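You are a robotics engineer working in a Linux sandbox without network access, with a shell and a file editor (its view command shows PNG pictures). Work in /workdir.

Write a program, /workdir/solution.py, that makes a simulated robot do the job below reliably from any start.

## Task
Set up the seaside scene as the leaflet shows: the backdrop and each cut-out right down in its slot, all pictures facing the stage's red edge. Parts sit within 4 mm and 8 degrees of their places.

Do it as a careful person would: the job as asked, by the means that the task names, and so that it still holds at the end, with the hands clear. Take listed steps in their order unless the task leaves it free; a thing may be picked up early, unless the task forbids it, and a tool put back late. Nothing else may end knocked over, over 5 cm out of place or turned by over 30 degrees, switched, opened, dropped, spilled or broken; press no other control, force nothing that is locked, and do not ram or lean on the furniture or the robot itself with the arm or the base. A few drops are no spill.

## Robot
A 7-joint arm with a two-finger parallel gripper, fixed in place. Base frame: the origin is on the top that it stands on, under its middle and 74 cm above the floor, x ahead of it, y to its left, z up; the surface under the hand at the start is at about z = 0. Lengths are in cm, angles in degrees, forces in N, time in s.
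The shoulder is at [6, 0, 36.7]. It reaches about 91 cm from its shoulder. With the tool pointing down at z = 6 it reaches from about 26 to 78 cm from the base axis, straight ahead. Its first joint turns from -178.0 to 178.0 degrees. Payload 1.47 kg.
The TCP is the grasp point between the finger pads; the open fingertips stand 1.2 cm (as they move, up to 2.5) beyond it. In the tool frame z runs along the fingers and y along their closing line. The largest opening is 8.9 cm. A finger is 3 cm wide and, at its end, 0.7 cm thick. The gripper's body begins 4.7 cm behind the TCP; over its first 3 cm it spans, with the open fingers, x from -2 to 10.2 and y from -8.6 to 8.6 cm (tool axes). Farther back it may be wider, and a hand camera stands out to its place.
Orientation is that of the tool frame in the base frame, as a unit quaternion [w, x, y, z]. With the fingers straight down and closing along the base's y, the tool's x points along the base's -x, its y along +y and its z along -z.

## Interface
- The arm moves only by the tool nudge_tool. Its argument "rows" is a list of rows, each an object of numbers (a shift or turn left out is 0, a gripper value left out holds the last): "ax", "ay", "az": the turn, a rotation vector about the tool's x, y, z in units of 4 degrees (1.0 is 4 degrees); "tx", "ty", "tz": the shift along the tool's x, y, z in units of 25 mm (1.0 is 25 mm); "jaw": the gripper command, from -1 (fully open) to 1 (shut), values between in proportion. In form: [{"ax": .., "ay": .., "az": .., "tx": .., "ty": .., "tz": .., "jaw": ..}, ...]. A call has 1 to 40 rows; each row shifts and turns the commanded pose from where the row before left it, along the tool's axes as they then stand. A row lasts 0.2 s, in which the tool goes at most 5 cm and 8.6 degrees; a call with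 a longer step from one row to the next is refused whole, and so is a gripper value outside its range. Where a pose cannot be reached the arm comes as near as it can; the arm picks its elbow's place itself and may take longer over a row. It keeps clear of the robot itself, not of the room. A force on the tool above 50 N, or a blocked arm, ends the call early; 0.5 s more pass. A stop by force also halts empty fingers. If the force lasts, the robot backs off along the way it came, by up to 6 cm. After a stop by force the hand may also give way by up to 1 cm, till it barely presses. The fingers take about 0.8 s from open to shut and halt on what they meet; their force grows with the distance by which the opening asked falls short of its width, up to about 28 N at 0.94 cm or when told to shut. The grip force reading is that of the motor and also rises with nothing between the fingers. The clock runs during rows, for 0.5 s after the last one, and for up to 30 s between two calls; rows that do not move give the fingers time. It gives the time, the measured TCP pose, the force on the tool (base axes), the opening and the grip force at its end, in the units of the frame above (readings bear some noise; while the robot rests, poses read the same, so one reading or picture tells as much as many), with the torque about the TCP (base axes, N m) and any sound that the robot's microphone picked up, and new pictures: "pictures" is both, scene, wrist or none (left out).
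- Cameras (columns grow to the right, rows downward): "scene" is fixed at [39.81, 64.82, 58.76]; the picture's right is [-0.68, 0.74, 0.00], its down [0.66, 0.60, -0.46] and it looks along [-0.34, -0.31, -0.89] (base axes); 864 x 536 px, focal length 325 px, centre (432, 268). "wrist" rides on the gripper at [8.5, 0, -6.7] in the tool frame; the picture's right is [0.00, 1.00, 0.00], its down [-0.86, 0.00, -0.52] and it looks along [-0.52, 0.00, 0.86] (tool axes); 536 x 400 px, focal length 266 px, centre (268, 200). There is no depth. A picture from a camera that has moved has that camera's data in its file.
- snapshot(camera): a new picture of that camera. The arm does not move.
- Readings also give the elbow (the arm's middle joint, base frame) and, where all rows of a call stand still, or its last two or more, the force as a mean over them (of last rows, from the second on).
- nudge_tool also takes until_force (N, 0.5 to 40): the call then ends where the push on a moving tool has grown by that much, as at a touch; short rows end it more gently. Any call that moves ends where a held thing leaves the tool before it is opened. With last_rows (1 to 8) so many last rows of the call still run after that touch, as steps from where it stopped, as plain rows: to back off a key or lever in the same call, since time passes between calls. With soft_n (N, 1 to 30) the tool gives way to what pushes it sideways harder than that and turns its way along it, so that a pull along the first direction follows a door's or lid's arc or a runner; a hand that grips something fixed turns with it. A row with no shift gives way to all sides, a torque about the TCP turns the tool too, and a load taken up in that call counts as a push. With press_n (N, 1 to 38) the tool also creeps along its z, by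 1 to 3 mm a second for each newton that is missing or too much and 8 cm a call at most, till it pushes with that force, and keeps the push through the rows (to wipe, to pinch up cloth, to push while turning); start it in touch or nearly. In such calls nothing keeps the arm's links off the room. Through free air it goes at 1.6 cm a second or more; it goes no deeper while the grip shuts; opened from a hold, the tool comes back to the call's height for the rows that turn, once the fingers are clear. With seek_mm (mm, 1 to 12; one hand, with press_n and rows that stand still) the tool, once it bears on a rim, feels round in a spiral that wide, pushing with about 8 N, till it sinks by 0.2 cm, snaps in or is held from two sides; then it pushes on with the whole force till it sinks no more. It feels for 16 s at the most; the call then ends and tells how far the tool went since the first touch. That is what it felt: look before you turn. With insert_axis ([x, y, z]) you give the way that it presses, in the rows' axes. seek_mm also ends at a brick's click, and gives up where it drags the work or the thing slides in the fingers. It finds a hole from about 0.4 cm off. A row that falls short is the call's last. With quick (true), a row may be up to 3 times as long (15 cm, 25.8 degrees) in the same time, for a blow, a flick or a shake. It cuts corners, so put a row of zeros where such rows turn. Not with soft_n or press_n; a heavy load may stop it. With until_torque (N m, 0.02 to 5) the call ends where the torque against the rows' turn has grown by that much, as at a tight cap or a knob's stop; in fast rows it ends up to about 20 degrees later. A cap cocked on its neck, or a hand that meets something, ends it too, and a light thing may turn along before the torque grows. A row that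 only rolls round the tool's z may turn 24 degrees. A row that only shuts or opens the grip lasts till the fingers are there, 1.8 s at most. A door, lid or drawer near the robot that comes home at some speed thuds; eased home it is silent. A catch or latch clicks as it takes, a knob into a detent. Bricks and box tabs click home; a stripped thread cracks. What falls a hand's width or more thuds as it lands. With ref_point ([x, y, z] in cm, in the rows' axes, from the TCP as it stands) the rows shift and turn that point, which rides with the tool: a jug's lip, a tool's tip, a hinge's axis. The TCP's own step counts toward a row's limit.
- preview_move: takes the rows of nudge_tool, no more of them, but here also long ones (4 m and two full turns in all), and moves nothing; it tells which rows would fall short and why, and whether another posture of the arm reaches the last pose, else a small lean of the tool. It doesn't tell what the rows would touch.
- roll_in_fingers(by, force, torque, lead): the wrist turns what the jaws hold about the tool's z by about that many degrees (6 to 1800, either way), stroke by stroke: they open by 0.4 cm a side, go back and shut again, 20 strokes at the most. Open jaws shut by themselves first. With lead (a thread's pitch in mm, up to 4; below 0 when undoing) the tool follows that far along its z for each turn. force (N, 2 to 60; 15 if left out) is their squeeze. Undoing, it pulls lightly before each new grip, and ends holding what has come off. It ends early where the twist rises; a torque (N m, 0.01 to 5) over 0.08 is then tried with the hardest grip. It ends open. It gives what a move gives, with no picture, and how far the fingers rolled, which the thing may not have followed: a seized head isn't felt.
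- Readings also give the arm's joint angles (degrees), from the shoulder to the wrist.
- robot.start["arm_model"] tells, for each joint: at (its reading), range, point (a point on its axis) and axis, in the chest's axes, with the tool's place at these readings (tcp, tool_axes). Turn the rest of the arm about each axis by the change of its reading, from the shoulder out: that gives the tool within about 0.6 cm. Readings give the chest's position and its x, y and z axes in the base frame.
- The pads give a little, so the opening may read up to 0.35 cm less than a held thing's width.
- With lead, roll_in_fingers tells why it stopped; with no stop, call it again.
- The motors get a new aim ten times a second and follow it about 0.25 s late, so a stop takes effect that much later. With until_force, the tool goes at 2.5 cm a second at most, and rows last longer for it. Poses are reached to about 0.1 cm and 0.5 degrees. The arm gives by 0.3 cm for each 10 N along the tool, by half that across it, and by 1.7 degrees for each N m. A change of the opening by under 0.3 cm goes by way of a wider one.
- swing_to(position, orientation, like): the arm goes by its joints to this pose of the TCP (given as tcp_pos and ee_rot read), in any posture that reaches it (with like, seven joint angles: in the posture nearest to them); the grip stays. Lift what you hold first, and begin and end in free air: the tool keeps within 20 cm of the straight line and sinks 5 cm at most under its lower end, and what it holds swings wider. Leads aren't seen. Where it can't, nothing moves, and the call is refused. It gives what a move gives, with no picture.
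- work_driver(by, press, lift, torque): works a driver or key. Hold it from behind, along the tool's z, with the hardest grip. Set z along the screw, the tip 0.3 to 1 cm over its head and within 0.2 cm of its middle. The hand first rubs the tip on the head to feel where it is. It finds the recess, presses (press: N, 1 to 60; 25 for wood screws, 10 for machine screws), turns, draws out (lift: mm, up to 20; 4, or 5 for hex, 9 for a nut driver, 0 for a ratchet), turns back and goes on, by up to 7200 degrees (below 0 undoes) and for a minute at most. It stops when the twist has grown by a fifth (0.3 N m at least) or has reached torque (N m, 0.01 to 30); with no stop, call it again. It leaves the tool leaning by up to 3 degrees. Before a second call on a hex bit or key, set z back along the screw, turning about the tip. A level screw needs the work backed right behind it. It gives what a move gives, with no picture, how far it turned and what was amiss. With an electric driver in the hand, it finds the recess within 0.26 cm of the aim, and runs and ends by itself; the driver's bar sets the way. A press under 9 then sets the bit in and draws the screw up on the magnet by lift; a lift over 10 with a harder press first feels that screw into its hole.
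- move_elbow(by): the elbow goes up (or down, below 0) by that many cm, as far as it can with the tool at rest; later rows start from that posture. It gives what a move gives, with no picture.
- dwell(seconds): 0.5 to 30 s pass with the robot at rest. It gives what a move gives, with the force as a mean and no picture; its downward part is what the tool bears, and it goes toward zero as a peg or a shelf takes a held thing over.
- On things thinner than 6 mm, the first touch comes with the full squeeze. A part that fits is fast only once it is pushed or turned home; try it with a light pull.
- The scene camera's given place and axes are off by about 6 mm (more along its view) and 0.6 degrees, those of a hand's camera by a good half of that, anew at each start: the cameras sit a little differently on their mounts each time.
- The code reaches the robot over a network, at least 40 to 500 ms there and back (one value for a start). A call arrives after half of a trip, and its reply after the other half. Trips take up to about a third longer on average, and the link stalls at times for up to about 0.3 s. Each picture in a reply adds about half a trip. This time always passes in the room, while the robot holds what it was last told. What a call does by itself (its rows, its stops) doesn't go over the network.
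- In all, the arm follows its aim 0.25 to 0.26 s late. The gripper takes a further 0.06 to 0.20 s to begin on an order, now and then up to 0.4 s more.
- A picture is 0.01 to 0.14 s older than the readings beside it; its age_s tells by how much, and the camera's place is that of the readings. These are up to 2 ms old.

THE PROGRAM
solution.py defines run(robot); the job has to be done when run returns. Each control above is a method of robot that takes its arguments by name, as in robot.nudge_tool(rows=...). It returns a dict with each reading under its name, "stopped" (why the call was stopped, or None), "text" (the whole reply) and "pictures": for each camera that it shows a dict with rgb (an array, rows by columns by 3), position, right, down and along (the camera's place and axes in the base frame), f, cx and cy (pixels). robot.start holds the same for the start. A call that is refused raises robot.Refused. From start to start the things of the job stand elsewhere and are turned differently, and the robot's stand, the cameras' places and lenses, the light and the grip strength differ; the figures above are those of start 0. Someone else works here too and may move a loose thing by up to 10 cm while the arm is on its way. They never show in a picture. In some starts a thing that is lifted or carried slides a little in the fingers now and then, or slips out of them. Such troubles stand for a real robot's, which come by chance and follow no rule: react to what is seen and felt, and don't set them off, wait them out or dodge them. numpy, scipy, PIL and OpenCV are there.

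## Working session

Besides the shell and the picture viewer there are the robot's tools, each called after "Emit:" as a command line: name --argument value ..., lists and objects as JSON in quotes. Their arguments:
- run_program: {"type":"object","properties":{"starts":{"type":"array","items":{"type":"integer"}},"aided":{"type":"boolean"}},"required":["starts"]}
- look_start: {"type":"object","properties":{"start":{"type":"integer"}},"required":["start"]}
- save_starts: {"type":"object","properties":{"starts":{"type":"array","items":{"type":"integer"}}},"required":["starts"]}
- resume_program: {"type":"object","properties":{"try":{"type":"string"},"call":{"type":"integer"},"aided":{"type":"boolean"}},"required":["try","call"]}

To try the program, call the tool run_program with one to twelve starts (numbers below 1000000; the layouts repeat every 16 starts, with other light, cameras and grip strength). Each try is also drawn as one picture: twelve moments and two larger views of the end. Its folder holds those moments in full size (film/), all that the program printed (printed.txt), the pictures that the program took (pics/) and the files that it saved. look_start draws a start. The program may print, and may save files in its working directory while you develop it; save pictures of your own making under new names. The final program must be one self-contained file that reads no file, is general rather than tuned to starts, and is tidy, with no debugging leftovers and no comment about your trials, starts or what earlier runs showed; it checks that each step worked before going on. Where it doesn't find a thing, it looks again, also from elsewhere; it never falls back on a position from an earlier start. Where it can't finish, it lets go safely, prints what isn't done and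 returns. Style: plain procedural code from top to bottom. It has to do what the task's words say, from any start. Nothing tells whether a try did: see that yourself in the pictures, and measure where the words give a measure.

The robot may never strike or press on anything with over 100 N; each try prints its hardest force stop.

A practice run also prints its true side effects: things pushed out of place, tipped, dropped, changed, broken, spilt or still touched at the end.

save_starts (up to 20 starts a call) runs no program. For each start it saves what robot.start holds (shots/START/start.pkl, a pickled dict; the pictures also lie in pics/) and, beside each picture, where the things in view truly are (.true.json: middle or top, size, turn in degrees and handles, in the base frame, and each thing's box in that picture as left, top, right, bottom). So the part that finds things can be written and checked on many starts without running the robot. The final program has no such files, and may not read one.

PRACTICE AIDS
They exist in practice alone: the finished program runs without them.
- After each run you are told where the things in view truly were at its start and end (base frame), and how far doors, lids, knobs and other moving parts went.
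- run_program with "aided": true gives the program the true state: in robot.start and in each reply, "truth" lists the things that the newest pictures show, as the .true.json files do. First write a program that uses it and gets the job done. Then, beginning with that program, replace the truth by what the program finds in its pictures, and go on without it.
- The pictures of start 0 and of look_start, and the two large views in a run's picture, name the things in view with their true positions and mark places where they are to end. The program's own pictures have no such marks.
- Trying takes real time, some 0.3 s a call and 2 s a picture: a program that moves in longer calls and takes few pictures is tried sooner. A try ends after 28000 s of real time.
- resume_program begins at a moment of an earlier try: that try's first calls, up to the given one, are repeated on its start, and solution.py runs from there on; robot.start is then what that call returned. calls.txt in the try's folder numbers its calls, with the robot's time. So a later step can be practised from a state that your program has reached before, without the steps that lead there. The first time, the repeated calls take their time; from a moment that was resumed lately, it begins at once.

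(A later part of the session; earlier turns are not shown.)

```bash
cd /workdir; ls; ls dev runs shots; cat dev/common.py; cat dev/aided3.py; cat dev/vis.py
```

```text
dev
pics
runs
shots
solution.py
start0
dev:
aided1.py
aided2.py
aided3.py
common.py
mont.py
slips.py
vis.py

runs:
002_start1
003_start0
004_start3
005_start3
006_start0
007_start0
008_start1
008_start2
008_start4
008_start5
008_start6
008_start7
008_start8
008_start9
009_start3
010_start10
010_start11
010_start12
010_start13
010_start14
010_start15
010_start16
010_start17
010_start18
010_start20
010_start21
010_start22

shots:
0
1
10
11
12
13
14
15
2
3
4
5
6
7
8
9
import numpy as np, cv2, pickle, json
from scipy.spatial.transform import Rotation as Rot
S = {}
def note(r):
    S['r'] = r
    S['p'] = np.array(r['tcp_pos'], float)
    w, x, y, z = r['ee_rot']
    S['R'] = Rot.from_quat([x, y, z, w]).as_matrix()
    return r
def down(yaw, pitch=0, roll=0):
    R0 = np.diag([-1., 1., -1.])
    return Rot.from_euler('z', yaw, degrees=True).as_matrix() @ R0 @ Rot.from_euler('y', pitch, degrees=True).as_matrix() @ Rot.from_euler('x', roll, degrees=True).as_matrix()
def rows_to(p0, R0, p1, R1, step=4.0, turn=7.5, jaw=None):
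    rv = Rot.from_matrix(R0.T @ R1).as_rotvec()
    n = max(1, int(np.ceil(max(np.linalg.norm(p1 - p0) / step, np.degrees(np.linalg.norm(rv)) / turn))))
    rows = []
    R = R0
    for i in range(n):
        t = R.T @ (p1 - p0) / n / 2.5
        a = np.degrees(rv) / n / 4
        row = dict(tx=float(t[0]), ty=float(t[1]), tz=float(t[2]), ax=float(a[0]), ay=float(a[1]), az=float(a[2]))
        if jaw is not None: row['jaw'] = jaw
        rows.append(row)
        R = R @ Rot.from_rotvec(rv / n).as_matrix()
    return rows
def go(robot, p, R, step=4.0, jaw=None, **kw):
    p = np.array(p, float)
    rows = rows_to(S['cp'], S['cR'], p, R, step, jaw=jaw)
    r = note(robot.nudge_tool(rows=rows, **kw))
    S['cp'], S['cR'] = p, R
    print('go', np.round(p, 2), '->', r['tcp_pos'], 'rot err', np.round(np.degrees(Rot.from_matrix(R.T @ S['R']).as_rotvec()), 2), 'F', r['contact_force'], 'gap', r['finger_gap'], r['stopped'], r.get('joint angles'), 't', r['clock'])
    return r
def begin(robot):
    note(robot.start); S['cp'], S['cR'] = S['p'], S['R']
import builtins
LOG=open('log.txt','w')
def print(*a): builtins.print(*a, file=LOG, flush=True)
T = {}
HELD = {}
def truth(r):
    for t in r.get('truth', []):
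        n = t['name']
        if n in T and n != HELD.get('name') and 'yaw' in t and (np.linalg.norm(np.array(t['centre']) - T[n]['centre']) > 0.25):
            print('   MOVED', n, T[n]['centre'], T[n]['yaw'], '->', t['centre'], t['yaw'], t['tilt'], 't', r['clock'])
        T[n] = t
def mv(robot, p, R, step=4.0, gap=None, tag='', **kw):
    p = np.array(p, float)
    jaw = None if gap is None else float(np.clip(1 - 2 * gap / 8.9, -1, 1))
    rows = rows_to(S['cp'], S['cR'], p, R, step, jaw=jaw)
    r = note(robot.nudge_tool(rows=rows, **kw))
    if r['stopped']:
        d = p - S['cp']; k = (S['p'] - S['cp']) @ d / max(d @ d, 1e-9)
        S['cp'] = S['cp'] + k * d
        if np.linalg.norm(S['cp'] - S['p']) > 0.4: S['cp'] = S['p']
        S['cR'] = S['R'] if Rot.from_matrix(R.T @ S['cR']).magnitude() > 0.01 else R
    else:
        S['cp'], S['cR'] = p, R
    truth(r)
    extra = ''
    if HELD:
        t = T[HELD['name']]; rel = np.array(t['centre']) - S['p']
        HELD.setdefault('rel', rel)
        extra = f"| d {np.round(rel - HELD['rel'], 2)} yaw {t['yaw']} tilt {t['tilt']} z {t['foot_top_z']}"
        if np.linalg.norm(rel - HELD['rel']) > 0.2 or t['tilt'] > 1: extra += ' SLID'
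    print(f"{tag:6s} t {r['clock']:.1f}", r['tcp_pos'], 'err', np.round(S['p'] - p, 2), 'F', r['contact_force'], 'gap', r['finger_gap'], r['grasp_force'], (r['stopped'] or '')[:60], [v for k, v in r.items() if 'sound' in k or 'hear' in k], extra)
    return r
def grip(robot, gap, **kw):
    r = note(robot.nudge_tool(rows=[{'jaw': float(np.clip(1 - 2 * gap / 8.9, -1, 1))}], **kw)); truth(r)
    return r
PLAN = [('seaside backdrop', 8, 0, 14.0), ('pine tree cut-out', 3, -10.5, 11.9), ('balloon cut-out', 3, -3.5, 12.0), ('lighthouse cut-out', 3, 10.5, 12.0),
        ('beach hut cut-out', -2, -10.5, 8.5), ('sailing boat cut-out', -2, 3.5, 8.7), ('parasol cut-out', -7, -3.5, 7.5), ('sandcastle cut-out', -7, 3.5, 7.3), ('camper van cut-out', -7, 10.5, 6.5)]
def run(robot):
    begin(robot); truth(robot.start)
    mv(robot, [22, 40, 36], down(0), pictures='both')
    print(list(T))
    mv(robot, [26, 40, 26], down(-90), gap=1.6)
    for name, dx, dy, gz in PLAN:
        print('=====', name)
        c = np.array(T[name]['centre'])
        g = np.array([c[0], c[1], gz]); hi = g + [0, 0, 12 if gz < 14 else 6]
        r = note(robot.move_elbow(by=30)); print('elbow', r['joint angles'], r['tcp_pos'], np.round(S['cp'], 2)); S['cp'], S['cR'] = S['p'], S['R']
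        for roll in (0, 10, -10, 20, -20, -30, -40):
            R = down(-90, roll)
            tx = robot.preview_move(rows=rows_to(S['p'], S['R'], hi, R, 100, 100) + rows_to(hi, R, g, R, 100, 100))['text']
            if tx.startswith('every'): break
            print(roll, tx)
        else:
            print('no reach'); continue
        mv(robot, hi, R, gap=1.6, tag='above')
        c = np.array(T[name]['centre']); g[:2] = c[:2]; hi[:2] = c[:2]
        mv(robot, g + [0, 0, 4], R, tag='near')
        mv(robot, g, R, step=1, until_force=6, tag='down')
        grip(robot, -1)
        HELD['name'] = name; HELD['rel'] = np.array(T[name]['centre']) - S['p']
        mv(robot, g + [0, 0, 3], R, step=0.7, tag='pull')
        mv(robot, hi, R, tag='lift')
        st = np.array(T['slotted stage']['centre'])
        t = np.array([st[0] + dx, st[1] + dy, gz])
        mv(robot, [t[0], t[1], hi[2]], R, tag='carry')
        rel = np.array(T[name]['centre']) - S['p']
        if S['r']['finger_gap'] < 0.3:
            print('LOST', S['r']['text']); HELD.clear(); mv(robot, S['cp'], R, gap=1.6, pictures='both'); print('FELL', T[name]); return
        t[:2] -= rel[:2]; t[2] -= rel[2] - HELD['rel'][2]
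        mv(robot, t + [0, 0, 2.8], R, tag='over')
        mv(robot, t + [0, 0, 1.3], R, step=0.3, until_force=10, tag='in')
        HELD.clear()
        grip(robot, 1.4)
        mv(robot, [t[0], t[1], 20], R, tag='away')
        print('   END', T[name])
        if abs(T[name]['foot_top_z'][0] - 1.9) > 0.15: print('BAD'); robot.snapshot(camera='wrist')
import numpy as np, cv2, json
from PIL import Image
def load(path):
    c = json.load(open(path.replace('.png', '.json')))
    for k in ('position', 'right', 'down', 'along'): c[k] = np.array(c[k], float)
    c['rgb'] = np.array(Image.open(path).convert('RGB'))
    return c
def proj(c, P):
    d = np.asarray(P, float) - c['position']
    z = d @ c['along']
    return np.stack([c['cx'] + c['f'] * (d @ c['right']) / z, c['cy'] + c['f'] * (d @ c['down']) / z], -1)
def plane(c, o, u, v, w, h, res, off=0.5):
    a, b = np.meshgrid((np.arange(w) + .5) * res, (np.arange(h) + .5) * res)
    P = np.asarray(o, float) + a[..., None] * np.asarray(u, float) + b[..., None] * np.asarray(v, float)
    q = (proj(c, P) - off).astype(np.float32)
    return cv2.remap(c['rgb'], q[..., 0], q[..., 1], cv2.INTER_CUBIC)
```

View /workdir/start0/pics/000_scene.png

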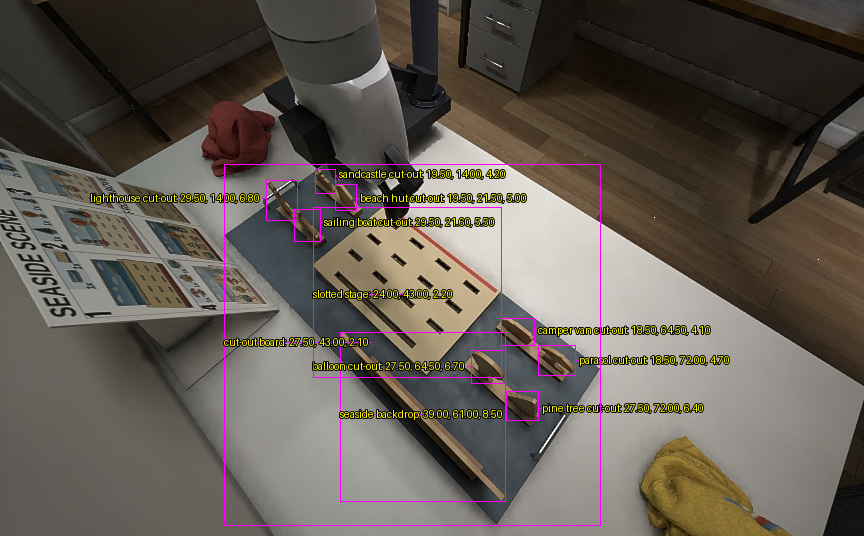

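View /workdir/start0/pics/000_wrist.png

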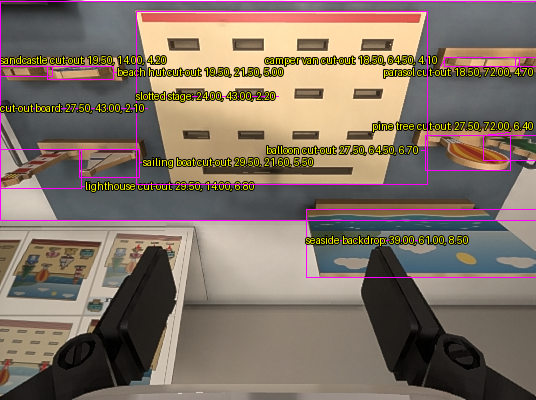

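```bash
cd /workdir; ls runs/003_start0/pics runs/007_start0/pics | head -150; cat runs/003_start0/calls.txt | head -40; cat dev/mont.py; cat shots/0/pics/000_wrist.true.json | head -80
```

```text
runs/003_start0/pics:
000_scene.json
000_scene.png
000_wrist.json
000_wrist.png
002_wrist.json
002_wrist.png
003_wrist.json
003_wrist.png
004_wrist.json
004_wrist.png
006_wrist.json
006_wrist.png
007_wrist.json
007_wrist.png
009_wrist.json
009_wrist.png
011_wrist.json
011_wrist.png
012_wrist.json
012_wrist.png
013_wrist.json
013_wrist.png
016_scene.json
016_scene.png
016_wrist.json
016_wrist.png
018_scene.json
018_scene.png
018_wrist.json
018_wrist.png
019_scene.json
019_scene.png
019_wrist.json
019_wrist.png
020_scene.json
020_scene.png
020_wrist.json
020_wrist.png

runs/007_start0/pics:
000_scene.json
000_scene.png
000_wrist.json
000_wrist.png
001_scene.json
001_scene.png
001_wrist.json
001_wrist.png
015_wrist.json
015_wrist.png
016_wrist.json
016_wrist.png
021_wrist.json
021_wrist.png
025_wrist.json
025_wrist.png
026_wrist.json
026_wrist.png
041_wrist.json
041_wrist.png
042_wrist.json
042_wrist.png
051_wrist.json
051_wrist.png
053_wrist.json
053_wrist.png
054_wrist.json
054_wrist.png
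068_wrist.json
068_wrist.png
069_wrist.json
069_wrist.png
075_wrist.json
075_wrist.png
079_wrist.json
079_wrist.png
080_wrist.json
080_wrist.png
093_wrist.json
093_wrist.png
094_wrist.json
094_wrist.png
103_wrist.json
103_wrist.png
107_wrist.json
107_wrist.png
108_wrist.json
108_wrist.png
121_wrist.json
121_wrist.png
122_wrist.json
122_wrist.png
129_wrist.json
129_wrist.png
132_wrist.json
132_wrist.png
133_wrist.json
133_wrist.png
144_wrist.json
144_wrist.png
145_wrist.json
145_wrist.png
153_wrist.json
153_wrist.png
156_wrist.json
156_wrist.png
157_wrist.json
157_wrist.png
171_wrist.json
171_wrist.png
172_wrist.json
172_wrist.png
180_wrist.json
180_wrist.png
183_wrist.json
183_wrist.png
184_wrist.json
184_wrist.png
196_wrist.json
196_wrist.png
197_wrist.json
197_wrist.png
205_wrist.json
205_wrist.png
208_wrist.json
208_wrist.png
209_wrist.json
209_wrist.png
221_wrist.json
221_wrist.png
222_wrist.json
222_wrist.png
227_wrist.json
227_wrist.png
230_wrist.json
230_wrist.png
231_wrist.json
231_wrist.png
1 1.1 s nudge_tool
2 3.5 s nudge_tool
3 4.6 s nudge_tool
4 6.0 s nudge_tool
5 7.2 s nudge_tool
6 8.5 s nudge_tool
7 10.0 s nudge_tool
8 12.8 s nudge_tool
9 14.9 s nudge_tool
10 16.9 s nudge_tool
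11 18.6 s nudge_tool
12 20.1 s nudge_tool
13 23.4 s nudge_tool
14 27.4 s nudge_tool
15 30.6 s nudge_tool
16 32.6 s nudge_tool
17 34.0 s nudge_tool
import sys
from PIL import Image
# usage: mont.py out cols scale rot files...
out, cols, sc, rot = sys.argv[1], int(sys.argv[2]), float(sys.argv[3]), int(sys.argv[4])
ims=[Image.open(f).convert('RGB').rotate(rot, expand=True) for f in sys.argv[5:]]
ims=[i.resize((int(i.width*sc),int(i.height*sc)),Image.BICUBIC) for i in ims]
w=max(i.width for i in ims); h=max(i.height for i in ims)
W=Image.new('RGB',(w*cols,h*((len(ims)+cols-1)//cols)))
for k,i in enumerate(ims): W.paste(i,(w*(k%cols),h*(k//cols)))
W.save(out)
{"time_s": 0.0, "things": [{"name": "seaside backdrop", "centre": [39.0, 61.0, 8.5], "size": [27.0, 0.6, 14.4], "yaw": -90.0, "tilt": 0, "foot_top_z": [1.3, 15.7], "box": [306, 209, 536, 277]}, {"name": "lighthouse cut-out", "centre": [29.5, 14.0, 6.8], "size": [4.7, 0.6, 11.1], "yaw": -90.0, "tilt": 0, "foot_top_z": [1.3, 12.4], "box": [0, 149, 81, 188]}, {"name": "balloon cut-out", "centre": [27.5, 64.5, 6.7], "size": [5.5, 0.6, 10.9], "yaw": -90.0, "tilt": 0, "foot_top_z": [1.3, 12.2], "box": [425, 135, 510, 170]}, {"name": "pine tree cut-out", "centre": [27.5, 72.0, 6.4], "size": [5.5, 0.6, 10.3], "yaw": -90.0, "tilt": 0, "foot_top_z": [1.3, 11.6], "box": [483, 135, 536, 160]}, {"name": "sailing boat cut-out", "centre": [29.5, 21.6, 5.5], "size": [5.8, 0.6, 8.5], "yaw": -90.0, "tilt": 0, "foot_top_z": [1.3, 9.8], "box": [79, 149, 139, 177]}, {"name": "beach hut cut-out", "centre": [19.5, 21.5, 5.0], "size": [5.3, 0.6, 7.4], "yaw": -90.0, "tilt": 0, "foot_top_z": [1.3, 8.7], "box": [47, 66, 113, 79]}, {"name": "camper van cut-out", "centre": [18.5, 64.5, 4.1], "size": [5.7, 0.6, 5.6], "yaw": -90.0, "tilt": 0, "foot_top_z":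 [1.3, 6.9], "box": [444, 57, 519, 66]}, {"name": "sandcastle cut-out", "centre": [19.5, 14.0, 4.2], "size": [5.5, 0.6, 5.9], "yaw": -90.0, "tilt": 0, "foot_top_z": [1.3, 7.2], "box": [0, 66, 52, 76]}, {"name": "parasol cut-out", "centre": [18.5, 72.0, 4.7], "size": [5.7, 0.6, 6.9], "yaw": -90.0, "tilt": 0, "foot_top_z": [1.3, 8.2], "box": [515, 57, 536, 66]}, {"name": "slotted stage", "centre": [24.0, 43.0, 2.2], "size": [30.0, 20.0, 2.2], "yaw": -90.0, "tilt": 0, "foot_top_z": [1.1, 3.3], "box": [136, 11, 427, 184]}, {"name": "cut-out board", "centre": [27.5, 43.0, 2.1], "size": [72.0, 29.0, 4.2], "yaw": -90.0, "tilt": 0, "foot_top_z": [0.0, 4.2], "box": [0, 1, 536, 220]}]}
```

```bash
cd /workdir; python3 dev/mont.py /tmp/m1.png 2 1.6 0 runs/003_start0/pics/003_wrist.png runs/003_start0/pics/004_wrist.png runs/003_start0/pics/006_wrist.png runs/003_start0/pics/007_wrist.png; python3 dev/mont.py /tmp/m2.png 2 1.6 0 runs/003_start0/pics/009_wrist.png runs/003_start0/pics/011_wrist.png runs/003_start0/pics/012_wrist.png runs/003_start0/pics/013_wrist.png
```

```text
(no output)
```

View /tmp/m1.png

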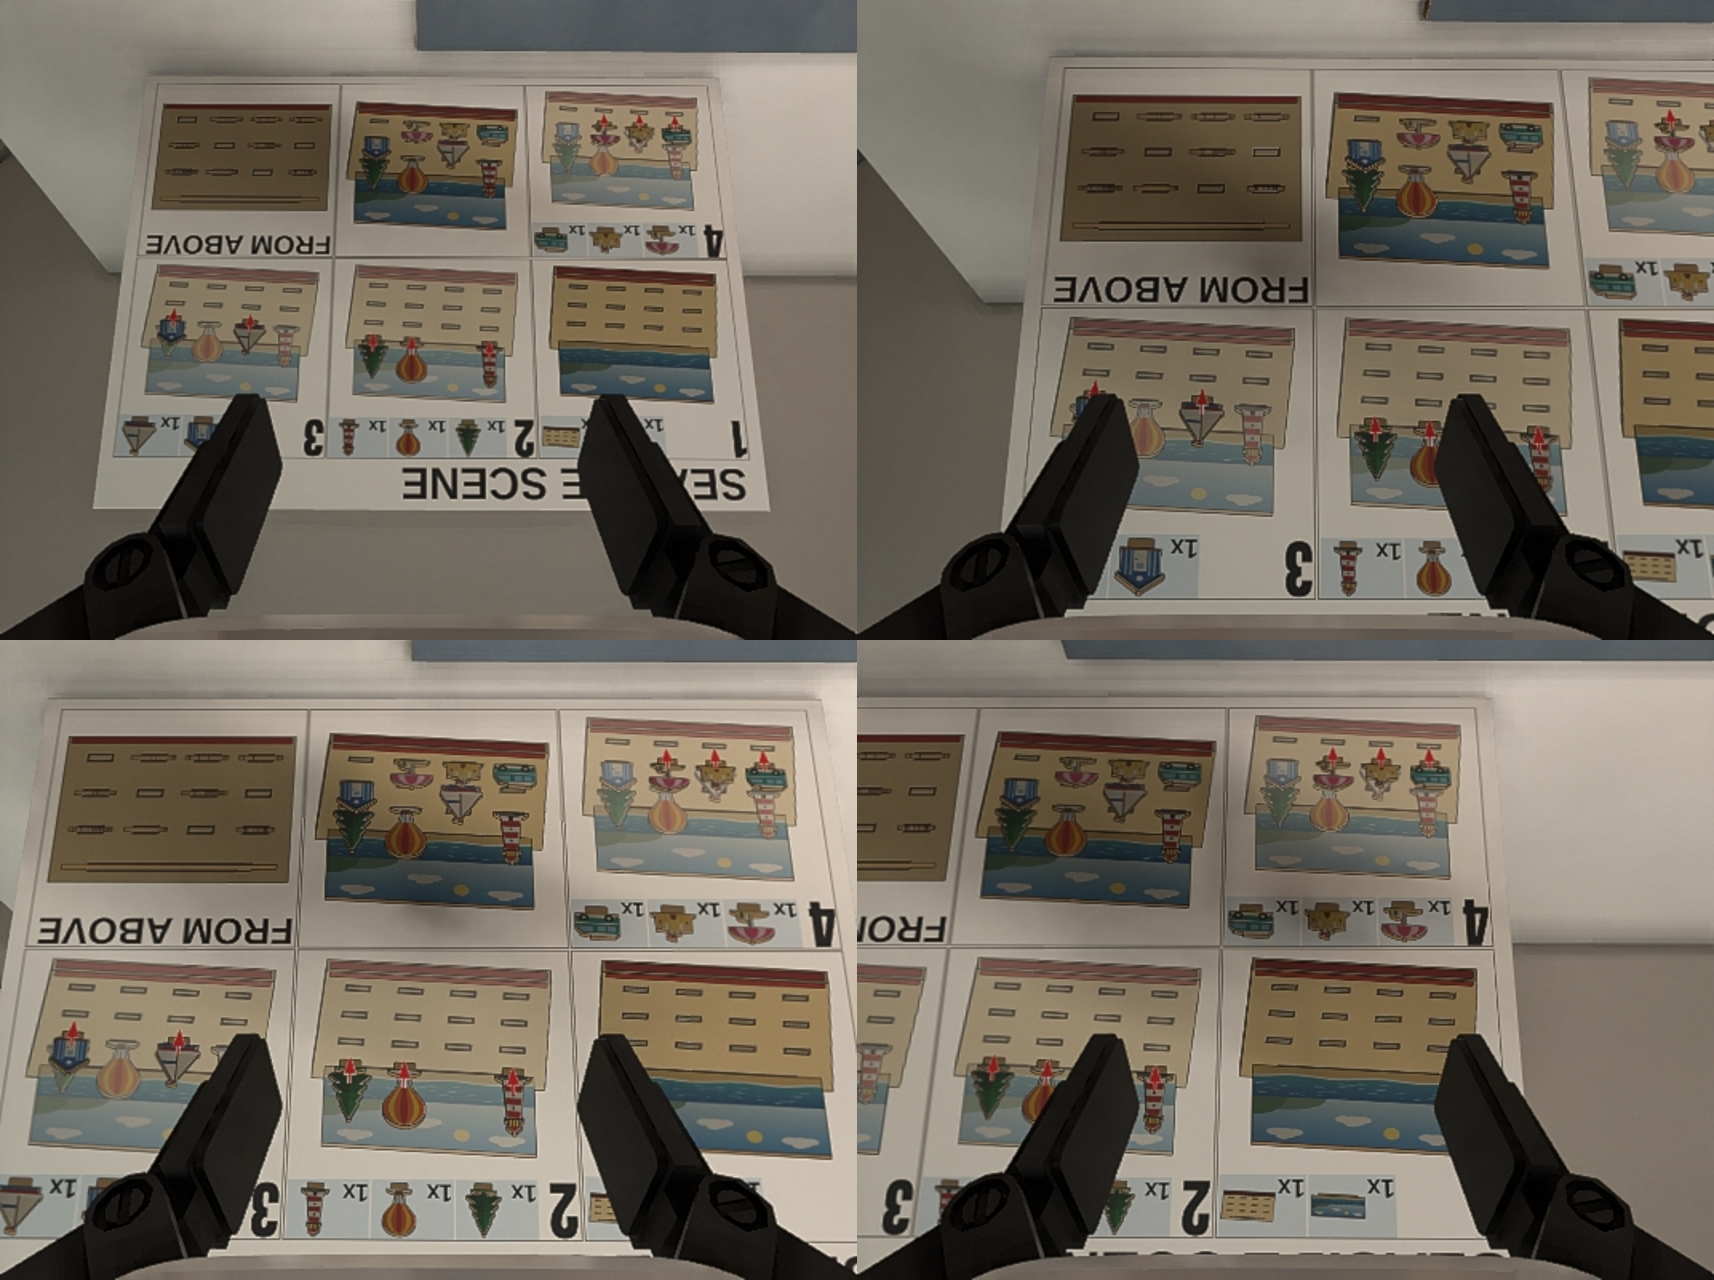

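View /tmp/m2.png

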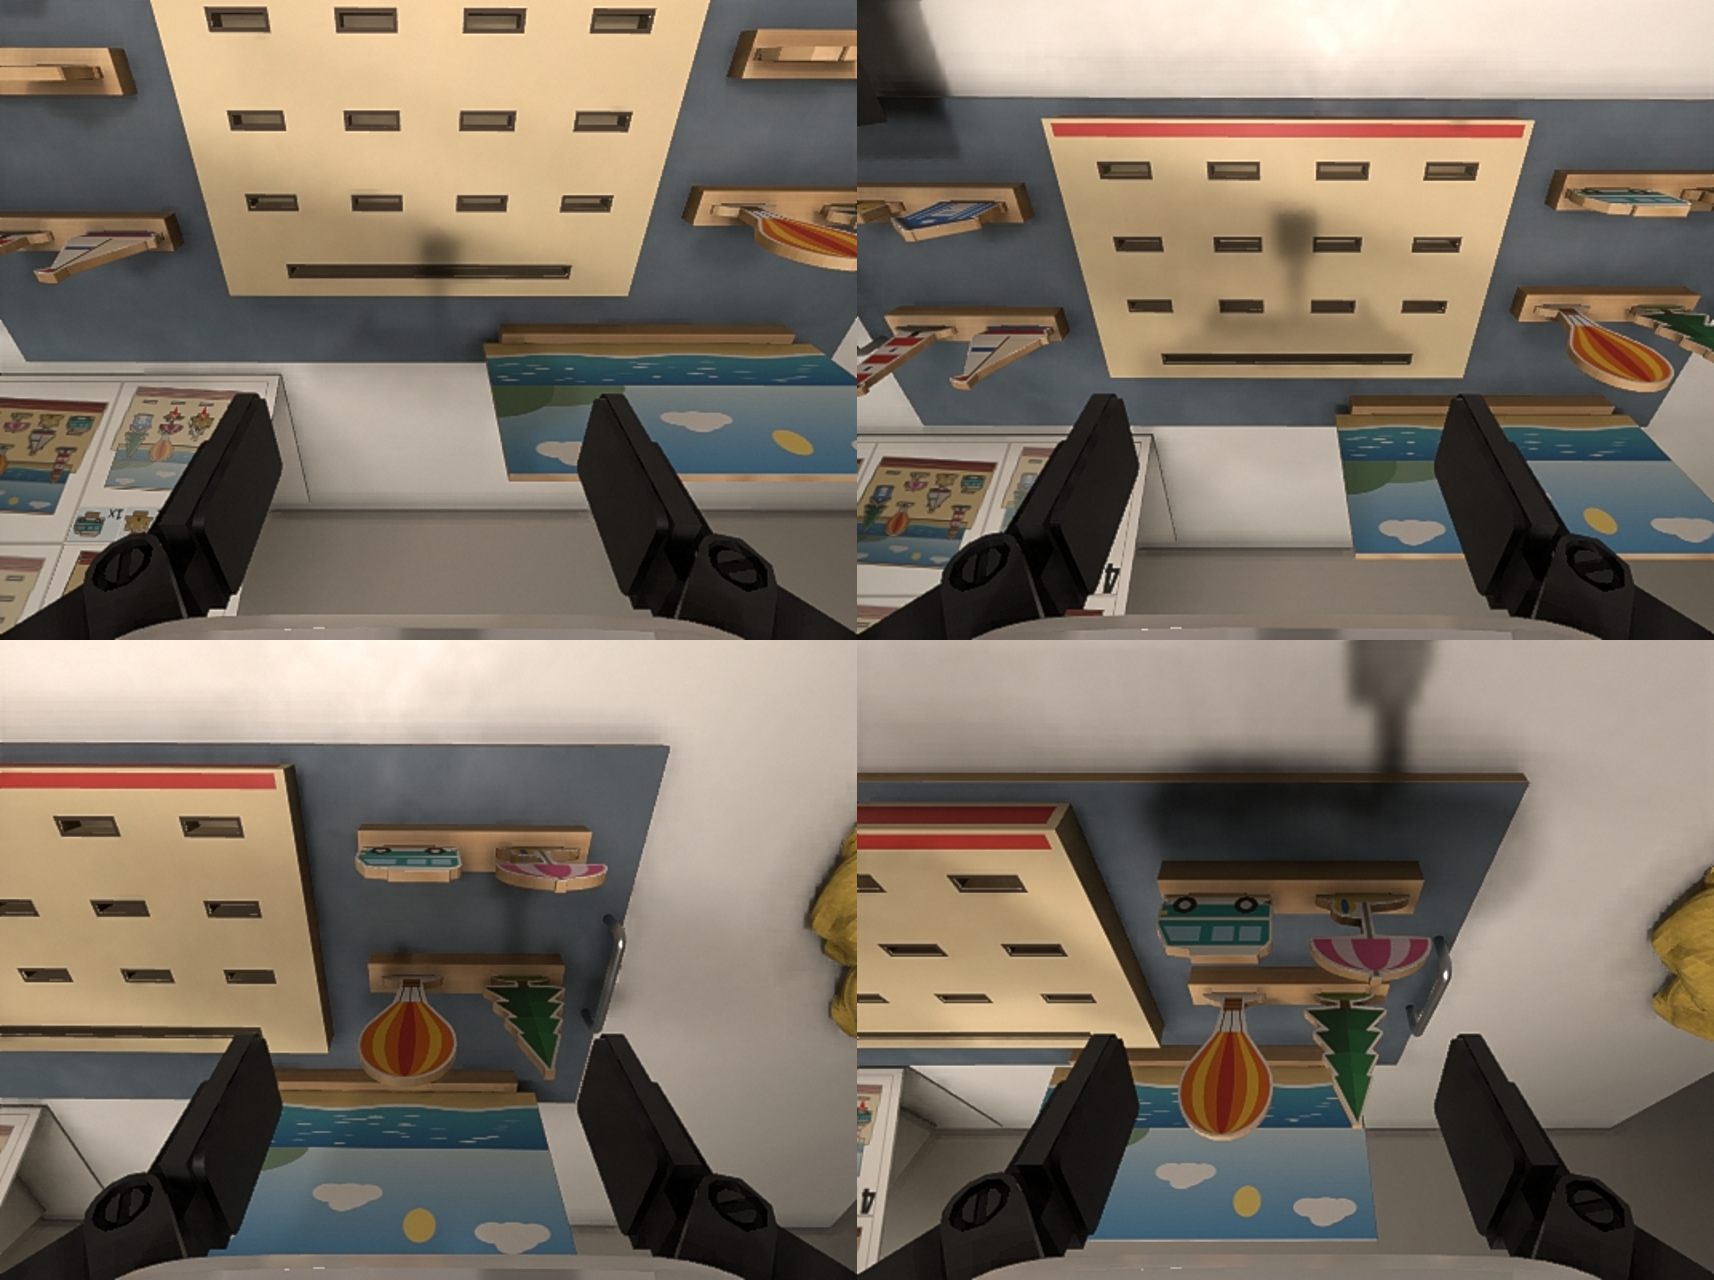

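```bash
cd /workdir; cat dev/aided2.py | head -70; python3 - <<'E'
from PIL import Image
import glob
ids=['016','026','042','054','069','080','094','108','122','133','145','157','172','184','197','209','222','231']
W=Image.new('RGB',(9*200,2*600))
for k,i in enumerate(ids):
    im=Image.open(f'runs/007_start0/pics/{i}_wrist.png').convert('RGB').crop((268-40,100,268+40,340)).resize((200,600),Image.BICUBIC)
    W.paste(im,(200*(k//2),600*(k%2)))
W.save('/tmp/m1.png')
E
```

```text
T = {}
HELD = {}
def truth(r):
    for t in r.get('truth', []):
        n = t['name']
        if n in T and n != HELD.get('name') and 'yaw' in t and (np.linalg.norm(np.array(t['centre']) - T[n]['centre']) > 0.25):
            print('   MOVED', n, T[n]['centre'], T[n]['yaw'], '->', t['centre'], t['yaw'], t['tilt'], 't', r['clock'])
        T[n] = t
def mv(robot, p, R, step=4.0, gap=None, tag='', **kw):
    p = np.array(p, float)
    jaw = None if gap is None else float(np.clip(1 - 2 * gap / 8.9, -1, 1))
    rows = rows_to(S['cp'], S['cR'], p, R, step, jaw=jaw)
    r = note(robot.nudge_tool(rows=rows, **kw))
    if r['stopped']:
        d = p - S['cp']; k = (S['p'] - S['cp']) @ d / max(d @ d, 1e-9)
        S['cp'] = S['cp'] + k * d
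        if np.linalg.norm(S['cp'] - S['p']) > 0.4: S['cp'] = S['p']
        S['cR'] = S['R'] if Rot.from_matrix(R.T @ S['cR']).magnitude() > 0.01 else R
    else:
        S['cp'], S['cR'] = p, R
    truth(r)
    extra = ''
    if HELD:
        t = T[HELD['name']]; rel = np.array(t['centre']) - S['p']
        HELD.setdefault('rel', rel)
        extra = f"| d {np.round(rel - HELD['rel'], 2)} yaw {t['yaw']} tilt {t['tilt']} z {t['foot_top_z']}"
        if np.linalg.norm(rel - HELD['rel']) > 0.2 or t['tilt'] > 1: extra += ' SLID'
    print(f"{tag:6s} t {r['clock']:.1f}", r['tcp_pos'], 'err', np.round(S['p'] - p, 2), 'F', r['contact_force'], 'gap', r['finger_gap'], r['grasp_force'], (r['stopped'] or '')[:60], [v for k, v in r.items() if 'sound' in k or 'hear' in k], extra)
    return r
def grip(robot, gap, **kw):
    r = note(robot.nudge_tool(rows=[{'jaw': float(np.clip(1 - 2 * gap / 8.9, -1, 1))}], **kw)); truth(r)
    return r
PLAN = [('seaside backdrop', 8, 0, 14.0), ('pine tree cut-out', 3, -10.5, 11.7), ('balloon cut-out', 3, -3.5, 12.0), ('lighthouse cut-out', 3, 10.5, 12.0),
        ('beach hut cut-out', -2, -10.5, 8.5), ('sailing boat cut-out', -2, 3.5, 8.7), ('parasol cut-out', -7, -3.5, 7.5), ('sandcastle cut-out', -7, 3.5, 7.3), ('camper van cut-out', -7, 10.5, 6.5)]
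def run(robot):
    begin(robot); truth(robot.start)
    mv(robot, [22, 40, 36], down(0), pictures='both')
    print(list(T))
    mv(robot, [26, 40, 26], down(-90), gap=1.6)
    for name, dx, dy, gz in PLAN:
        print('=====', name)
        c = np.array(T[name]['centre'])
        g = np.array([c[0], c[1], gz]); hi = g + [0, 0, 12 if gz < 14 else 6]
        for roll in (0, 10, -10, 20, -20, -30, -40):
            R = down(-90, roll)
            if robot.preview_move(rows=rows_to(S['p'], S['R'], hi, R, 100, 100) + rows_to(hi, R, g, R, 100, 100))['text'].startswith('every'): break
        else:
            print('no reach'); continue
        mv(robot, hi, R, gap=1.6, tag='above')
        c = np.array(T[name]['centre']); g[:2] = c[:2]; hi[:2] = c[:2]
        mv(robot, g + [0, 0, 4], R, tag='near')
        mv(robot, g, R, step=1, until_force=6, tag='down')
        grip(robot, -1)
        HELD['name'] = name; HELD['rel'] = np.array(T[name]['centre']) - S['p']
        mv(robot, g + [0, 0, 3], R, step=0.7, tag='pull')
        mv(robot, hi, R, tag='lift')
        st = np.array(T['slotted stage']['centre'])
        t = np.array([st[0] + dx, st[1] + dy, gz])
        mv(robot, [t[0], t[1], hi[2]], R, tag='carry')
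        rel = np.array(T[name]['centre']) - S['p']
        if S['r']['finger_gap'] < 0.3:
            print('LOST', S['r']['text']); robot.snapshot(camera='wrist'); HELD.clear(); mv(robot, S['cp'], R, gap=1.6); continue
        t[:2] -= rel[:2]; t[2] -= rel[2] - HELD['rel'][2]
        mv(robot, t + [0, 0, 2.8], R, tag='over')
        mv(robot, t + [0, 0, 0.7], R, step=0.3, until_force=10, tag='in')
        HELD.clear()
        grip(robot, 1.4)
        mv(robot, [t[0], t[1], 20], R, tag='away')
        print('   END', T[name])
```

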